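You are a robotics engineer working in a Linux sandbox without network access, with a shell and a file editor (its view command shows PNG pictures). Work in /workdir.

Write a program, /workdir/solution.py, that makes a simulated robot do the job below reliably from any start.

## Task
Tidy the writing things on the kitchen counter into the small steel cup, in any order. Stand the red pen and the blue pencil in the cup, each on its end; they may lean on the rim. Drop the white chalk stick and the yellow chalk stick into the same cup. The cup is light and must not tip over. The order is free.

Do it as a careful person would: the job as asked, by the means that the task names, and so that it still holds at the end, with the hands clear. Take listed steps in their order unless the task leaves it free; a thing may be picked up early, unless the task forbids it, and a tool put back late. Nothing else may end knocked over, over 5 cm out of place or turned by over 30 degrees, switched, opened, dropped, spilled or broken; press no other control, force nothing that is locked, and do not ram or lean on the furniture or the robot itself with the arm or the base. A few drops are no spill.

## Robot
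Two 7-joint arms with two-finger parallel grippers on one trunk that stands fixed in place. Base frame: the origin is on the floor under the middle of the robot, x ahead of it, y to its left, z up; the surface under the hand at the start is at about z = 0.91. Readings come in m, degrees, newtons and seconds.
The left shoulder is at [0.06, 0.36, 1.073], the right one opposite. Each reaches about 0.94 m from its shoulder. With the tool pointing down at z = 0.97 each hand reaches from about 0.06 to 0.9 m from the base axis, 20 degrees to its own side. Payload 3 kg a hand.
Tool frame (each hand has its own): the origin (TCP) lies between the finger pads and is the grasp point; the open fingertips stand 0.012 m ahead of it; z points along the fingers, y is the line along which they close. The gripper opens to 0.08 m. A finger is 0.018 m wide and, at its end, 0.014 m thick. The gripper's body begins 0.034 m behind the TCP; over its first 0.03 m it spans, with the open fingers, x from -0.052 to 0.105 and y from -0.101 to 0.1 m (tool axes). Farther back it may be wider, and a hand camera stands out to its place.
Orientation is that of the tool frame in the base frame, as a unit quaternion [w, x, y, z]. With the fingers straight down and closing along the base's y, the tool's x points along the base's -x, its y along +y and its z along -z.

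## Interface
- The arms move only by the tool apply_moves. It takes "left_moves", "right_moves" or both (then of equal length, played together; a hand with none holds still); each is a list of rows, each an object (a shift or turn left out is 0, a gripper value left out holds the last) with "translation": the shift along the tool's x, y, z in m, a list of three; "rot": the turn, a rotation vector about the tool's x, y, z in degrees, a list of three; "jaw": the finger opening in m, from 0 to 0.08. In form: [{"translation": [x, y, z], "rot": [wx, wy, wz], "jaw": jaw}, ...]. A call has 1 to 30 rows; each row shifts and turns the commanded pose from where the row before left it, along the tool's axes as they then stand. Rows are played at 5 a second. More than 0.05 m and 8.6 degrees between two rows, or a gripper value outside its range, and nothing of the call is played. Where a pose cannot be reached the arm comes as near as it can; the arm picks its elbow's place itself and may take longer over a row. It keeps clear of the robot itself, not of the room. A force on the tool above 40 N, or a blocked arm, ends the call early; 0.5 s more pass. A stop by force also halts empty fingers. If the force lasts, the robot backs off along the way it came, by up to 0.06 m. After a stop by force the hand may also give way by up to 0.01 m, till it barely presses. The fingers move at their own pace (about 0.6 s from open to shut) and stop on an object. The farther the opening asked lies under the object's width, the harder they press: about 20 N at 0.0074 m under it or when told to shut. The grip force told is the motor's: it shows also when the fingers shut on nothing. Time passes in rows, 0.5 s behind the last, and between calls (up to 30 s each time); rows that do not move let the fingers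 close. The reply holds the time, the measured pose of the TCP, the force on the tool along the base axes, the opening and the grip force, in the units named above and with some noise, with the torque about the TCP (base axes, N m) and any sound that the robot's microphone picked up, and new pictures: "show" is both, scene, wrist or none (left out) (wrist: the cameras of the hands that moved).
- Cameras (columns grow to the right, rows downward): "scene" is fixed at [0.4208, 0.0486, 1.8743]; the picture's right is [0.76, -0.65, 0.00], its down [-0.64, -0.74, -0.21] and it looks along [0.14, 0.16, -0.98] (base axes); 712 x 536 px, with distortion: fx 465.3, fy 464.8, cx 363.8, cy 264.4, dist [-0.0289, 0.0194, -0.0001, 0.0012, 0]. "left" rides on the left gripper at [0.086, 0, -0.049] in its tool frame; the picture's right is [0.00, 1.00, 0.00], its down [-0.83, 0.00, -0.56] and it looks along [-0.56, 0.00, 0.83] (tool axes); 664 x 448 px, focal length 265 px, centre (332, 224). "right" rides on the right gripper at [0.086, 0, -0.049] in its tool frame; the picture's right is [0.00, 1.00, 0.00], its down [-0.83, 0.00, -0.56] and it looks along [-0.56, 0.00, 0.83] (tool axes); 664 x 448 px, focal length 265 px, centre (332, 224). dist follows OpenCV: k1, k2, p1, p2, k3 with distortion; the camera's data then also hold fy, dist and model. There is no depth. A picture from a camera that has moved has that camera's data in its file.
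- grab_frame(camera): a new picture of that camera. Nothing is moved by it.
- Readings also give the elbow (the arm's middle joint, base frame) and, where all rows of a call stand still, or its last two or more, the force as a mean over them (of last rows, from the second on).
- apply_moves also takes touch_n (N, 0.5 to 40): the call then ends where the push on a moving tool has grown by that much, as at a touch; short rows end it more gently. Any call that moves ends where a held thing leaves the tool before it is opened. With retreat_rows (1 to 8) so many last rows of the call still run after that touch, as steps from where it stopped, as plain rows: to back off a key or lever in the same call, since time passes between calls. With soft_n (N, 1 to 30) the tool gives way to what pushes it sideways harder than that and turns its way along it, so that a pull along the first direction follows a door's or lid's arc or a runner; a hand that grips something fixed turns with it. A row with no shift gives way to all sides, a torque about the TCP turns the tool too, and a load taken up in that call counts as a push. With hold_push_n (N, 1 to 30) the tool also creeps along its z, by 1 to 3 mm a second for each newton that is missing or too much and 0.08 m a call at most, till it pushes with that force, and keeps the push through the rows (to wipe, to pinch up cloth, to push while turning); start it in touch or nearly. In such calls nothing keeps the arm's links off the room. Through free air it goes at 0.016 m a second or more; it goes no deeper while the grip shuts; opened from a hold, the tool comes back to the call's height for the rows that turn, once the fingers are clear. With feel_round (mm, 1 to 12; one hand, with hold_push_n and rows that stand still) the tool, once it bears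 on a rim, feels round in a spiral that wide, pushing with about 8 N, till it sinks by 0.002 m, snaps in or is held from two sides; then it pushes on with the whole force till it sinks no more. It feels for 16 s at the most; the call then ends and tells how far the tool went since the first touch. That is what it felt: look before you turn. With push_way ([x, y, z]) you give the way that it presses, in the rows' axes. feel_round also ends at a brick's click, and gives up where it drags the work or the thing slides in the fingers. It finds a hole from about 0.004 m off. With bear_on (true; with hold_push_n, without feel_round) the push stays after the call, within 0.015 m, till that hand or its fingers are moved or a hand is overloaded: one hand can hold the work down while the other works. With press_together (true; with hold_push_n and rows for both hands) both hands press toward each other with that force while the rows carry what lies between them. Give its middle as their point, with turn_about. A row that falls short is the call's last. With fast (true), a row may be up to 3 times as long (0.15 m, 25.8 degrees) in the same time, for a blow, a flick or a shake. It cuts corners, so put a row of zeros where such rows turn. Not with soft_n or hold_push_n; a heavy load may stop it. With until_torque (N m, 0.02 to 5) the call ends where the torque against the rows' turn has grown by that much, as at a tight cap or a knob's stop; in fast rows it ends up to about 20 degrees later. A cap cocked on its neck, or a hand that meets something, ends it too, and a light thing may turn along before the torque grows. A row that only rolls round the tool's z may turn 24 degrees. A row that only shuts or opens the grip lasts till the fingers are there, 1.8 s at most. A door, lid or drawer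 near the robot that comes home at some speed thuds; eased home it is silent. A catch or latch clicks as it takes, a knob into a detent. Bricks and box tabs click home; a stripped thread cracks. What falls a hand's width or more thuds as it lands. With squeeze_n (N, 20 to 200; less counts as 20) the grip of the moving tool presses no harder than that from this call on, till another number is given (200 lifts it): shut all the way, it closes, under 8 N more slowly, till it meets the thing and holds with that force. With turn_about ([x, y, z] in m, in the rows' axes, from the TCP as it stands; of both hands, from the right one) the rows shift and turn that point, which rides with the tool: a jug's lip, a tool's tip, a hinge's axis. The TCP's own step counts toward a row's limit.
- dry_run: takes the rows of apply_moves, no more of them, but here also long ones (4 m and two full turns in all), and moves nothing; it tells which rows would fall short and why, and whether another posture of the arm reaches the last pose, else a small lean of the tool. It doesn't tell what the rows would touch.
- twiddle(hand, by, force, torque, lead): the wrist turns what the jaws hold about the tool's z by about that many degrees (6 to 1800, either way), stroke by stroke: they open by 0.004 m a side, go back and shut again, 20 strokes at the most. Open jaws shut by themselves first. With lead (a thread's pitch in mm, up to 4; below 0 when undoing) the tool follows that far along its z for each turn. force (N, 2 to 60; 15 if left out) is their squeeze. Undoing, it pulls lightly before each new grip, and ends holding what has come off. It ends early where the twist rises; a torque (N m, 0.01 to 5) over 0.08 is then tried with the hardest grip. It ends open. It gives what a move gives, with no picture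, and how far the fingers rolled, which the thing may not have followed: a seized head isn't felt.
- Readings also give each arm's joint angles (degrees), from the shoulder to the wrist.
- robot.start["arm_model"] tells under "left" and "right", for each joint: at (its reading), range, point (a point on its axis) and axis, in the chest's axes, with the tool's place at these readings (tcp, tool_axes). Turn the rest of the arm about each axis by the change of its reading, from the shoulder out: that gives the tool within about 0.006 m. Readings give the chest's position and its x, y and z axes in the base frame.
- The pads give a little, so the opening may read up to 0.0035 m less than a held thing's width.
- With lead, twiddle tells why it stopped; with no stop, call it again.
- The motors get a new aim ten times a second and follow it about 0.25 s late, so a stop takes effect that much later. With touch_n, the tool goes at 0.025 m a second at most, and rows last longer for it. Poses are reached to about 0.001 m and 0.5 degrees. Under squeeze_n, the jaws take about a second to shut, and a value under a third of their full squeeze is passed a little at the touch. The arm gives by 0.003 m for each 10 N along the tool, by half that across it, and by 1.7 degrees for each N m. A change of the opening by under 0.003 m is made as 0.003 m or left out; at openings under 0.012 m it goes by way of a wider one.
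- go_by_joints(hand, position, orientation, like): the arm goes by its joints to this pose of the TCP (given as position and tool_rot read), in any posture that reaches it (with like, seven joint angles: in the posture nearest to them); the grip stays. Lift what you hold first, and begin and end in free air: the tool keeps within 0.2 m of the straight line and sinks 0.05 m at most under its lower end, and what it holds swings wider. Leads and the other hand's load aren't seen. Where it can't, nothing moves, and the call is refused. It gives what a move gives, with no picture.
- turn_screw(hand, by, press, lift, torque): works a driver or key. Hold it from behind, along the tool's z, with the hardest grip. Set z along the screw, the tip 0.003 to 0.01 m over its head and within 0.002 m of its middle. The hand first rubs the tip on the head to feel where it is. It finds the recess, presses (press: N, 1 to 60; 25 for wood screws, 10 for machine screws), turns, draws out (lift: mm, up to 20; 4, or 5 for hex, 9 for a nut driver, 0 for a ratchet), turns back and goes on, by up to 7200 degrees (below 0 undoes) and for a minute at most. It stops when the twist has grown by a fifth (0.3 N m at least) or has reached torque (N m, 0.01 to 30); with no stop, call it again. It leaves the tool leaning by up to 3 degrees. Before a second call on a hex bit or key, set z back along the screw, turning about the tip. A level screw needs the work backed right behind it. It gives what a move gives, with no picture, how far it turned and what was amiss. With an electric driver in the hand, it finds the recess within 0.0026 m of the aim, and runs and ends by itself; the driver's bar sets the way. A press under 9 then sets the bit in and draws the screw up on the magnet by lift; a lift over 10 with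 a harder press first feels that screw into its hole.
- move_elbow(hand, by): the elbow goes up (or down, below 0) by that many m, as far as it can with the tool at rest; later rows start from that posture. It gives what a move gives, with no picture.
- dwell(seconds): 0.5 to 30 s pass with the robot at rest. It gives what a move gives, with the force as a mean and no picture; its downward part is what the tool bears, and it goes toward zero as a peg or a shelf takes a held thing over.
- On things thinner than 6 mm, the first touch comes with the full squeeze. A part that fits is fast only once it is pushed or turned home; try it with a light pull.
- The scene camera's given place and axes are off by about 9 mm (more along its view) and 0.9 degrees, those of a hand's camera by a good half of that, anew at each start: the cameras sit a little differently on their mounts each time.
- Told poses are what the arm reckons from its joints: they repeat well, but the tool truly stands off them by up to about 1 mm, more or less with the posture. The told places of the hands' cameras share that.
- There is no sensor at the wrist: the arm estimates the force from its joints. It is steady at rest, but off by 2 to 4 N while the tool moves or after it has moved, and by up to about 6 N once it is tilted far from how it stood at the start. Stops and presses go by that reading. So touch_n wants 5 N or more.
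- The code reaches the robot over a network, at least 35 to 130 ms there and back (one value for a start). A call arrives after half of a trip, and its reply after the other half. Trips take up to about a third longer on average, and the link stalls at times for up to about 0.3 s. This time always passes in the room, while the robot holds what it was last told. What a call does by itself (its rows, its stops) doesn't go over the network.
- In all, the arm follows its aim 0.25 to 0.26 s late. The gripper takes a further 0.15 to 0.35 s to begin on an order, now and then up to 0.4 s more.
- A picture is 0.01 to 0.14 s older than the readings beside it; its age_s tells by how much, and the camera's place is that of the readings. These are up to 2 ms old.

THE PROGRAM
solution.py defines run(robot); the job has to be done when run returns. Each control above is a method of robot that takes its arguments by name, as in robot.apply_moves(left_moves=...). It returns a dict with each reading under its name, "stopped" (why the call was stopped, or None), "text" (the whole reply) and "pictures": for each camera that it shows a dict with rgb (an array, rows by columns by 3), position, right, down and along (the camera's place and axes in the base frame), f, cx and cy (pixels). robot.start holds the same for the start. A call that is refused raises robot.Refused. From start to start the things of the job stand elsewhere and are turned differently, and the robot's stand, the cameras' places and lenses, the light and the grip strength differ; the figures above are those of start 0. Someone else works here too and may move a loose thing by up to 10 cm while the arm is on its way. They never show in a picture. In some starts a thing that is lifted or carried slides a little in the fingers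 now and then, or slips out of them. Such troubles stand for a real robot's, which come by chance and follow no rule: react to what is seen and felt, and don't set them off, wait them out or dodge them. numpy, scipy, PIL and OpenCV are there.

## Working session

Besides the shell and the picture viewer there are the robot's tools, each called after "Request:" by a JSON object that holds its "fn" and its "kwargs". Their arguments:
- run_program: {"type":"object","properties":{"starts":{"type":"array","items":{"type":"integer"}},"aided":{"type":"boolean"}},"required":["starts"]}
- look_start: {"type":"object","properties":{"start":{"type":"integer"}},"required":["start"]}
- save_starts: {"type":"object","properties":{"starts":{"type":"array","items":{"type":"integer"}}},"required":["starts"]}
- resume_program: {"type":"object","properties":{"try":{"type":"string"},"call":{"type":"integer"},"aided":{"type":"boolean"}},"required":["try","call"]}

Start 0 reads:
t: 0.0
left_position: [0.427, 0.4271, 1.2227]
left_tool_rot: [0.0, 0.0, 1.0, 0.0]
left_wrist_force: [0.0, 0.0, 0.0]
left_ft_torque: [0.0, 0.0, 0.0]
left_width: 0.08
left_grasp_force: 0.0
left_joint angles: [-5.1, -33.5, -3.9, 128.6, -2.2, 84.8, -8.1]
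left_elbow: [-0.0459, 0.3562, 1.3819]
right_position: [0.5552, -0.0231, 1.2595]
right_tool_rot: [0.0, 0.0, 1.0, 0.0]
right_wrist_force: [0.0, 0.0, 0.0]
right_ft_torque: [0.0, 0.0, 0.0]
right_width: 0.08
right_grasp_force: 0.0
right_joint angles: [30.1, 8.8, 4.6, 79.6, -0.7, 91.7, 34.7]
right_elbow: [0.169, -0.2889, 1.373]
chest position: [-0.0001, 0.0, 1.0731]
chest axes: [[1.0, 0.0, 0.0], [0.0, 1.0, 0.0], [0.0, 0.0, 1.0]]
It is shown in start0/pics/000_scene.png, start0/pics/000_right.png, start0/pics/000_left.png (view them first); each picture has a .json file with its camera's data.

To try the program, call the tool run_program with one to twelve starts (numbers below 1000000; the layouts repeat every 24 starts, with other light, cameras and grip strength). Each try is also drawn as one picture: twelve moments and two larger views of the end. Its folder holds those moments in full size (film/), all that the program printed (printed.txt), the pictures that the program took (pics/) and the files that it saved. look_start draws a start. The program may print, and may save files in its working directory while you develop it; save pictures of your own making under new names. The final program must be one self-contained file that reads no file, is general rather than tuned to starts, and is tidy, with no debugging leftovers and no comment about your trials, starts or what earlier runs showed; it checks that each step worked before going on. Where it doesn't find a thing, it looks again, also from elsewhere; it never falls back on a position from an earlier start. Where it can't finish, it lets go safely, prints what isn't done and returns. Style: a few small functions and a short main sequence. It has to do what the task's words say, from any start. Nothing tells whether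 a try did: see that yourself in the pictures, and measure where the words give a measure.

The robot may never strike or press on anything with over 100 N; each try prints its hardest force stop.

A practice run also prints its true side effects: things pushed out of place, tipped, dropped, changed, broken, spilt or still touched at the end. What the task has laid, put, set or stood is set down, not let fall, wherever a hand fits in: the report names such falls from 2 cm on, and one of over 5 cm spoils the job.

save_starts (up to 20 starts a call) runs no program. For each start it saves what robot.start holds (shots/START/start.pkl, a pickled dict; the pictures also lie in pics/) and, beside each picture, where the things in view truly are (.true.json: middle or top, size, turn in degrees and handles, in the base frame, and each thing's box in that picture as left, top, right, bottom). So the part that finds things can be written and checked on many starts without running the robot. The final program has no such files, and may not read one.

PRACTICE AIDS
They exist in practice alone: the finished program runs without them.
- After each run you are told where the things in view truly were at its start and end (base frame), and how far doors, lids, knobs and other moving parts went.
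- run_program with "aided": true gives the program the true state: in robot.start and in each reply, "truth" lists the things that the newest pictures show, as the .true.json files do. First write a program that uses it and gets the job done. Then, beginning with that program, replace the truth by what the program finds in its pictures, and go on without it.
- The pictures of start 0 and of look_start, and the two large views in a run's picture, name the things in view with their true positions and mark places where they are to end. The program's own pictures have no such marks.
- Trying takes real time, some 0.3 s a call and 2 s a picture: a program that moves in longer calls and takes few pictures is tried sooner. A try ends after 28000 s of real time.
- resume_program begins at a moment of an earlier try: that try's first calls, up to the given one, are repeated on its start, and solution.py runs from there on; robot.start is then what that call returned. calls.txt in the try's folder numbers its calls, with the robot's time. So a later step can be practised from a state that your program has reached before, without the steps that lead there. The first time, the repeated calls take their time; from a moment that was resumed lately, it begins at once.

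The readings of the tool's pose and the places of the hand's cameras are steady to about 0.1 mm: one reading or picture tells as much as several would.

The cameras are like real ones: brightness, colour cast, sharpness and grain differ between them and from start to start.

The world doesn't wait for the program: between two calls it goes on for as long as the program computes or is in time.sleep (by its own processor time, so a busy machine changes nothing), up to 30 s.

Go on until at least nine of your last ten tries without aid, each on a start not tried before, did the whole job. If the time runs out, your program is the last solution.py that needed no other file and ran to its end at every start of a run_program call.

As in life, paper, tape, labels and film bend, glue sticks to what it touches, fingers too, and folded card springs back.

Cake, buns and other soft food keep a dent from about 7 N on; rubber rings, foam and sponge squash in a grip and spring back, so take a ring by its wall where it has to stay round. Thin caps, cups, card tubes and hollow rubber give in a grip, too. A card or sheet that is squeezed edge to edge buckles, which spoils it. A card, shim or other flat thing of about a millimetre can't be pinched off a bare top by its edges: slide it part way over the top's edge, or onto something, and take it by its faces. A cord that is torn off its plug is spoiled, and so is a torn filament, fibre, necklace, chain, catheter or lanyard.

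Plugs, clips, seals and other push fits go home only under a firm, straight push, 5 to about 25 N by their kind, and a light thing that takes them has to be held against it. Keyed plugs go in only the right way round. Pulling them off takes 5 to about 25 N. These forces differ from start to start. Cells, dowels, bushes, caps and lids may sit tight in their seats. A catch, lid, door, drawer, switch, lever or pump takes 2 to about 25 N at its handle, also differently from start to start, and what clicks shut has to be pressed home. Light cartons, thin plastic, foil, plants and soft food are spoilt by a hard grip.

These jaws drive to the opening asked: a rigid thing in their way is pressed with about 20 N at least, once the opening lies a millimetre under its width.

```bash
cd /workdir; ls -laR . | head -50; cat start0/pics/*.json; nproc; free -g; python3 -V
```

```text
.:
total 16
drwxr-xr-x  4 agent agent 4096 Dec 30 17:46 .
drwxr-xr-x 22 root  root  4096 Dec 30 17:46 ..
drwxr-xr-x  2 agent agent 4096 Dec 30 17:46 pics
drwxr-xr-x  3 agent agent 4096 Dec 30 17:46 start0

./pics:
total 8
drwxr-xr-x 2 agent agent 4096 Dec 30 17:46 .
drwxr-xr-x 4 agent agent 4096 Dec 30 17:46 ..

./start0:
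total 12
drwxr-xr-x 3 agent agent 4096 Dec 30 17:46 .
drwxr-xr-x 4 agent agent 4096 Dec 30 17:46 ..
drwxr-xr-x 2 agent agent 4096 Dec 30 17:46 pics

./start0/pics:
total 1340
drwxr-xr-x 2 agent agent   4096 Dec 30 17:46 .
drwxr-xr-x 3 agent agent   4096 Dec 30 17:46 ..
-rw-r--r-- 1 agent agent    191 Jan  1  1970 000_left.json
-rw-r--r-- 1 agent agent 390205 Jan  1  1970 000_left.png
-rw-r--r-- 1 agent agent    198 Jan  1  1970 000_right.json
-rw-r--r-- 1 agent agent 429775 Jan  1  1970 000_right.png
-rw-r--r-- 1 agent agent    277 Jan  1  1970 000_scene.json
-rw-r--r-- 1 agent agent 527539 Jan  1  1970 000_scene.png
{"position": [0.3418, 0.427, 1.2712], "right": [0.0005, 1.0, -0.0007], "down": [0.827, -0.0, 0.5622], "along": [0.5622, -0.0009, -0.827], "f": 265.4, "cx": 332.0, "cy": 224.0, "age_s": 0.119}{"position": [0.4691, -0.0226, 1.3083], "right": [0.0005, 1.0, -0.0004], "down": [0.8269, -0.0001, 0.5624], "along": [0.5624, -0.0005, -0.8269], "f": 265.4, "cx": 332.0, "cy": 224.0, "age_s": 0.124}{"position": [0.4208, 0.0486, 1.8743], "right": [0.7601, -0.6499, 0.0], "down": [-0.6352, -0.7429, -0.2112], "along": [0.1372, 0.1605, -0.9775], "f": 465.3, "cx": 363.8, "cy": 264.4, "fy": 464.8, "dist": [-0.0289, 0.0194, -0.0001, 0.0012, 0], "model": "radial", "age_s": 0.114}2
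               total        used        free      shared  buff/cache   available
Mem:               3           0           3           0           0           3
Swap:              0           0           0
Python 3.13.15
```

View /workdir/start0/pics/000_scene.png

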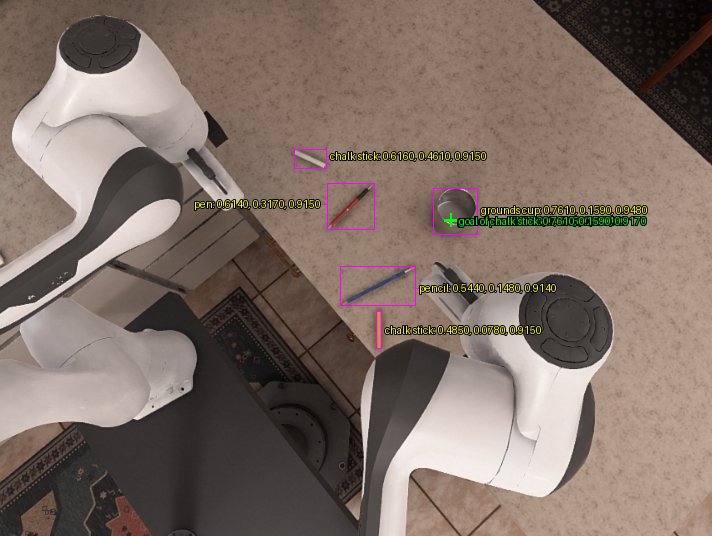

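View /workdir/start0/pics/000_right.png

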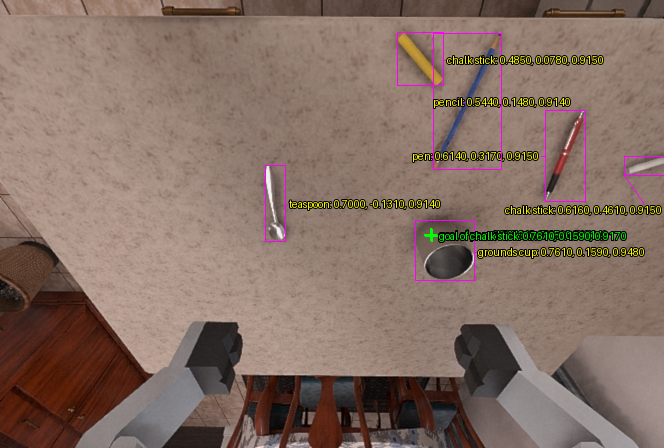

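View /workdir/start0/pics/000_left.png

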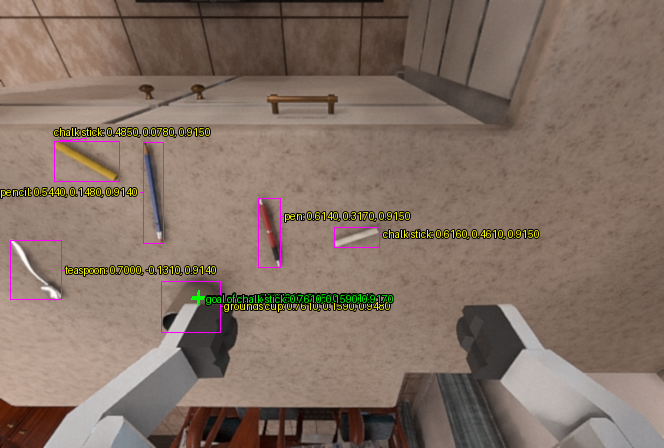

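Request:
{"fn": "save_starts", "kwargs": {"starts": [0,1,2,3,4,5,6,7,8,9,10,11,12,13,14,15,16,17,18,19]}}

```text
shots/0: start.pkl, pics/000_scene.true.json, pics/000_right.true.json, pics/000_left.true.json
shots/1: start.pkl, pics/000_scene.true.json, pics/000_right.true.json, pics/000_left.true.json
shots/2: start.pkl, pics/000_scene.true.json, pics/000_right.true.json, pics/000_left.true.json
shots/3: start.pkl, pics/000_scene.true.json, pics/000_right.true.json, pics/000_left.true.json
shots/4: start.pkl, pics/000_scene.true.json, pics/000_right.true.json, pics/000_left.true.json
shots/5: start.pkl, pics/000_scene.true.json, pics/000_right.true.json, pics/000_left.true.json
shots/6: start.pkl, pics/000_scene.true.json, pics/000_right.true.json, pics/000_left.true.json
shots/7: start.pkl, pics/000_scene.true.json, pics/000_right.true.json, pics/000_left.true.json
shots/8: start.pkl, pics/000_scene.true.json, pics/000_right.true.json, pics/000_left.true.json
shots/9: start.pkl, pics/000_scene.true.json, pics/000_right.true.json, pics/000_left.true.json
shots/10: start.pkl, pics/000_scene.true.json, pics/000_right.true.json, pics/000_left.true.json
shots/11: start.pkl, pics/000_scene.true.json, pics/000_right.true.json, pics/000_left.true.json
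shots/12: start.pkl, pics/000_scene.true.json, pics/000_right.true.json, pics/000_left.true.json
shots/13: start.pkl, pics/000_scene.true.json, pics/000_right.true.json, pics/000_left.true.json
shots/14: start.pkl, pics/000_scene.true.json, pics/000_right.true.json, pics/000_left.true.json
shots/15: start.pkl, pics/000_scene.true.json, pics/000_right.true.json, pics/000_left.true.json
shots/16: start.pkl, pics/000_scene.true.json, pics/000_right.true.json, pics/000_left.true.json
shots/17: start.pkl, pics/000_scene.true.json, pics/000_right.true.json, pics/000_left.true.json
shots/18: start.pkl, pics/000_scene.true.json, pics/000_right.true.json, pics/000_left.true.json
shots/19: start.pkl, pics/000_scene.true.json, pics/000_right.true.json, pics/000_left.true.json
```

Request:
{"fn": "save_starts", "kwargs": {"starts": [20,21,22,23,24,25,26,27,28,29,30,31,32,33,34,35,36,37,38,39]}}

```text
shots/20: start.pkl, pics/000_scene.true.json, pics/000_right.true.json, pics/000_left.true.json
shots/21: start.pkl, pics/000_scene.true.json, pics/000_right.true.json, pics/000_left.true.json
shots/22: start.pkl, pics/000_scene.true.json, pics/000_right.true.json, pics/000_left.true.json
shots/23: start.pkl, pics/000_scene.true.json, pics/000_right.true.json, pics/000_left.true.json
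shots/24: start.pkl, pics/000_scene.true.json, pics/000_right.true.json, pics/000_left.true.json
shots/25: start.pkl, pics/000_scene.true.json, pics/000_right.true.json, pics/000_left.true.json
shots/26: start.pkl, pics/000_scene.true.json, pics/000_right.true.json, pics/000_left.true.json
shots/27: start.pkl, pics/000_scene.true.json, pics/000_right.true.json, pics/000_left.true.json
shots/28: start.pkl, pics/000_scene.true.json, pics/000_right.true.json, pics/000_left.true.json
shots/29: start.pkl, pics/000_scene.true.json, pics/000_right.true.json, pics/000_left.true.json
shots/30: start.pkl, pics/000_scene.true.json, pics/000_right.true.json, pics/000_left.true.json
shots/31: start.pkl, pics/000_scene.true.json, pics/000_right.true.json, pics/000_left.true.json
shots/32: start.pkl, pics/000_scene.true.json, pics/000_right.true.json, pics/000_left.true.json
shots/33: start.pkl, pics/000_scene.true.json, pics/000_right.true.json, pics/000_left.true.json
shots/34: start.pkl, pics/000_scene.true.json, pics/000_right.true.json, pics/000_left.true.json
shots/35: start.pkl, pics/000_scene.true.json, pics/000_right.true.json, pics/000_left.true.json
shots/36: start.pkl, pics/000_scene.true.json, pics/000_right.true.json, pics/000_left.true.json
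shots/37: start.pkl, pics/000_scene.true.json, pics/000_right.true.json, pics/000_left.true.json
shots/38: start.pkl, pics/000_scene.true.json, pics/000_right.true.json, pics/000_left.true.json
shots/39: start.pkl, pics/000_scene.true.json, pics/000_right.true.json, pics/000_left.true.json
```

```bash
cd /workdir; ls shots | wc -l; ls -R shots/0; cat shots/0/pics/000_scene.true.json; echo; cat shots/0/pics/000_right.true.json; python3 -c "
import pickle
d=pickle.load(open('shots/0/start.pkl','rb'))
for k,v in d.items():
    if k=='pictures':
        for c,p in v.items(): print(c,{a:(b if a!='rgb' else b.shape) for a,b in p.items()})
    else: print(k,v)
"; pip list 2>/dev/null
```

```text
40
shots/0:
pics
start.pkl

shots/0/pics:
000_left.json
000_left.png
000_left.true.json
000_right.json
000_right.png
000_right.true.json
000_scene.json
000_scene.png
000_scene.true.json
{"time_s": 0.0, "things": [{"name": "pen", "centre": [0.614, 0.317, 0.915], "size": [0.142, 0.012, 0.01], "yaw": 5.0, "tilt": 0, "foot_top_z": [0.91, 0.92], "box": [327, 183, 374, 229]}, {"name": "grinder cup", "top": [0.761, 0.159, 0.914], "size": [0.051, 0.051], "yaw": -144.0}, {"name": "pencil", "centre": [0.544, 0.148, 0.914], "size": [0.172, 0.008, 0.008], "yaw": 167.0, "tilt": 0, "foot_top_z": [0.91, 0.918], "box": [340, 266, 415, 305]}, {"name": "chalk stick", "centre": [0.616, 0.461, 0.915], "size": [0.011, 0.075, 0.01], "yaw": -157.0, "tilt": 0, "foot_top_z": [0.91, 0.92], "box": [294, 149, 326, 168]}, {"name": "grounds cup", "centre": [0.761, 0.159, 0.948], "size": [0.078, 0.074, 0.075], "yaw": -144.0, "tilt": 0, "foot_top_z": [0.91, 0.985], "box": [433, 188, 477, 234]}, {"name": "chalk stick", "centre": [0.485, 0.078, 0.915], "size": [0.011, 0.075, 0.01], "yaw": -40.0, "tilt": 0, "foot_top_z":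 [0.91, 0.92], "box": [376, 311, 381, 348]}, {"name": "teaspoon", "centre": [0.7, -0.131, 0.914], "size": [0.025, 0.145, 0.008], "yaw": -90.0, "tilt": 1, "foot_top_z": [0.909, 0.918]}]}
{"time_s": 0.0, "things": [{"name": "pen", "centre": [0.614, 0.317, 0.915], "size": [0.142, 0.012, 0.01], "yaw": 5.0, "tilt": 0, "foot_top_z": [0.91, 0.92], "box": [545, 110, 585, 201]}, {"name": "grinder cup", "top": [0.761, 0.159, 0.914], "size": [0.051, 0.051], "yaw": -144.0}, {"name": "pencil", "centre": [0.544, 0.148, 0.914], "size": [0.172, 0.008, 0.008], "yaw": 167.0, "tilt": 0, "foot_top_z": [0.91, 0.918], "box": [433, 33, 501, 169]}, {"name": "chalk stick", "centre": [0.616, 0.461, 0.915], "size": [0.011, 0.075, 0.01], "yaw": -157.0, "tilt": 0, "foot_top_z": [0.91, 0.92], "box": [624, 156, 664, 175]}, {"name": "grounds cup", "centre": [0.761, 0.159, 0.948], "size": [0.078, 0.074, 0.075], "yaw": -144.0, "tilt": 0, "foot_top_z": [0.91, 0.985], "box": [415, 220, 474, 280]}, {"name": "chalk stick", "centre": [0.485, 0.078, 0.915], "size": [0.011, 0.075, 0.01], "yaw": -40.0, "tilt": 0, "foot_top_z": [0.91, 0.92], "box": [397, 32, 443, 85]}, {"name": "teaspoon", "centre": [0.7, -0.131, 0.914], "size": [0.025, 0.145, 0.008], "yaw": -90.0, "tilt": 1, "foot_top_z": [0.909, 0.918], "box": [265, 165, 285, 241]}]}stopped None
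text t: 0.0
left_position: [0.427, 0.4271, 1.2227]
left_tool_rot: [0.0, 0.0, 1.0, 0.0]
left_wrist_force: [0.0, 0.0, 0.0]
left_ft_torque: [0.0, 0.0, 0.0]
left_width: 0.08
left_grasp_force: 0.0
left_joint angles: [-5.1, -33.5, -3.9, 128.6, -2.2, 84.8, -8.1]
left_elbow: [-0.0459, 0.3562, 1.3819]
right_position: [0.5552, -0.0231, 1.2595]
right_tool_rot: [0.0, 0.0, 1.0, 0.0]
right_wrist_force: [0.0, 0.0, 0.0]
right_ft_torque: [0.0, 0.0, 0.0]
right_width: 0.08
right_grasp_force: 0.0
right_joint angles: [30.1, 8.8, 4.6, 79.6, -0.7, 91.7, 34.7]
right_elbow: [0.169, -0.2889, 1.373]
chest position: [-0.0001, 0.0, 1.0731]
chest axes: [[1.0, 0.0, 0.0], [0.0, 1.0, 0.0], [0.0, 0.0, 1.0]]
t 0.0
left_position [0.427, 0.4271, 1.2227]
left_tool_rot [0.0, 0.0, 1.0, 0.0]
left_wrist_force [0.0, 0.0, 0.0]
left_ft_torque [0.0, 0.0, 0.0]
left_width 0.08
left_grasp_force 0.0
left_joint angles [-5.1, -33.5, -3.9, 128.6, -2.2, 84.8, -8.1]
left_elbow [-0.0459, 0.3562, 1.3819]
right_position [0.5552, -0.0231, 1.2595]
right_tool_rot [0.0, 0.0, 1.0, 0.0]
right_wrist_force [0.0, 0.0, 0.0]
right_ft_torque [0.0, 0.0, 0.0]
right_width 0.08
right_grasp_force 0.0
right_joint angles [30.1, 8.8, 4.6, 79.6, -0.7, 91.7, 34.7]
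right_elbow [0.169, -0.2889, 1.373]
chest position [-0.0001, 0.0, 1.0731]
chest axes [[1.0, 0.0, 0.0], [0.0, 1.0, 0.0], [0.0, 0.0, 1.0]]
scene {'position': array([0.4208, 0.0486, 1.8743]), 'right': array([ 0.7601, -0.6499,  0.    ]), 'down': array([-0.6352, -0.7429, -0.2112]), 'along': array([ 0.1372,  0.1605, -0.9775]), 'f': 465.3, 'cx': 363.8, 'cy': 264.4, 'fy': 464.8, 'dist': array([-0.0289,  0.0194, -0.0001,  0.0012,  0.    ]), 'model': 'radial', 'age_s': 0.114, 'rgb': (536, 712, 3)}
right {'position': array([ 0.4691, -0.0226,  1.3083]), 'right': array([ 5.e-04,  1.e+00, -4.e-04]), 'down': array([ 8.269e-01, -1.000e-04,  5.624e-01]), 'along': array([ 5.624e-01, -5.000e-04, -8.269e-01]), 'f': 265.4, 'cx': 332.0, 'cy': 224.0, 'age_s': 0.124, 'rgb': (448, 664, 3)}
left {'position': array([0.3418, 0.427 , 1.2712]), 'right': array([ 5.e-04,  1.e+00, -7.e-04]), 'down': array([ 0.827 , -0.    ,  0.5622]), 'along': array([ 0.5622, -0.0009, -0.827 ]), 'f': 265.4, 'cx': 332.0, 'cy': 224.0, 'age_s': 0.119, 'rgb': (448, 664, 3)}
arm_model {'left': {'at': [-5.06, -33.46, -3.91, 128.56, -2.16, 84.83, -8.14], 'range': [[-164.0, 164.0], [-99.0, 99.0], [-164.0, 164.0], [6.0, 174.0], [-164.0, 164.0], [-33.0, 179.0], [-209.0, 119.0]], 'point': [[0.06, 0.36, 0.0], [0.06, 0.36, 0.0], [-0.1136, 0.3446, 0.2636], [-0.0456, 0.3563, 0.309], [0.3399, 0.4145, 0.3566], [0.3399, 0.4145, 0.3566], [0.427, 0.427, 0.2496]], 'axis': [[0.0, 0.0, -1.0], [-0.0882, 0.9961, 0.0], [0.5492, 0.0486, -0.8343], [-0.1447, 0.9888, -0.0376], [-0.9859, -0.1408, 0.0899], [-0.1414, 0.99, 0.0], [-0.0002, 0.0, 1.0]], 'slides': [False, False, False, False, False, False, False], 'tcp': [0.427, 0.427, 0.1496], 'tool_axes': [[-1.0, 0.0001, -0.0002], [0.0001, 1.0, 0.0], [0.0002, 0.0, -1.0]]}, 'right': {'at': [30.12, 8.78, 4.63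, 79.56, -0.71, 91.67, 34.67], 'range': [[-164.0, 164.0], [-99.0, 99.0], [-164.0, 164.0], [6.0, 174.0], [-164.0, 164.0], [-33.0, 179.0], [-209.0, 119.0]], 'point': [[0.06, -0.36, 0.0], [0.06, -0.36, 0.0], [0.1017, -0.3358, 0.3123], [0.1687, -0.2893, 0.2997], [0.4829, -0.0731, 0.3935], [0.4829, -0.0731, 0.3935], [0.5553, -0.0231, 0.2865]], 'axis': [[0.0, 0.0, 1.0], [-0.5018, 0.865, 0.0], [0.132, 0.0766, 0.9883], [-0.5691, 0.8222, 0.0123], [0.8221, 0.5686, 0.0294], [-0.5689, 0.8224, 0.0], [0.0003, 0.0001, -1.0]], 'slides': [False, False, False, False, False, False, False], 'tcp': [0.5554, -0.023, 0.1865], 'tool_axes': [[-1.0, 0.0001, -0.0003], [0.0001, 1.0, 0.0001], [0.0003, 0.0001, -1.0]]}}
```

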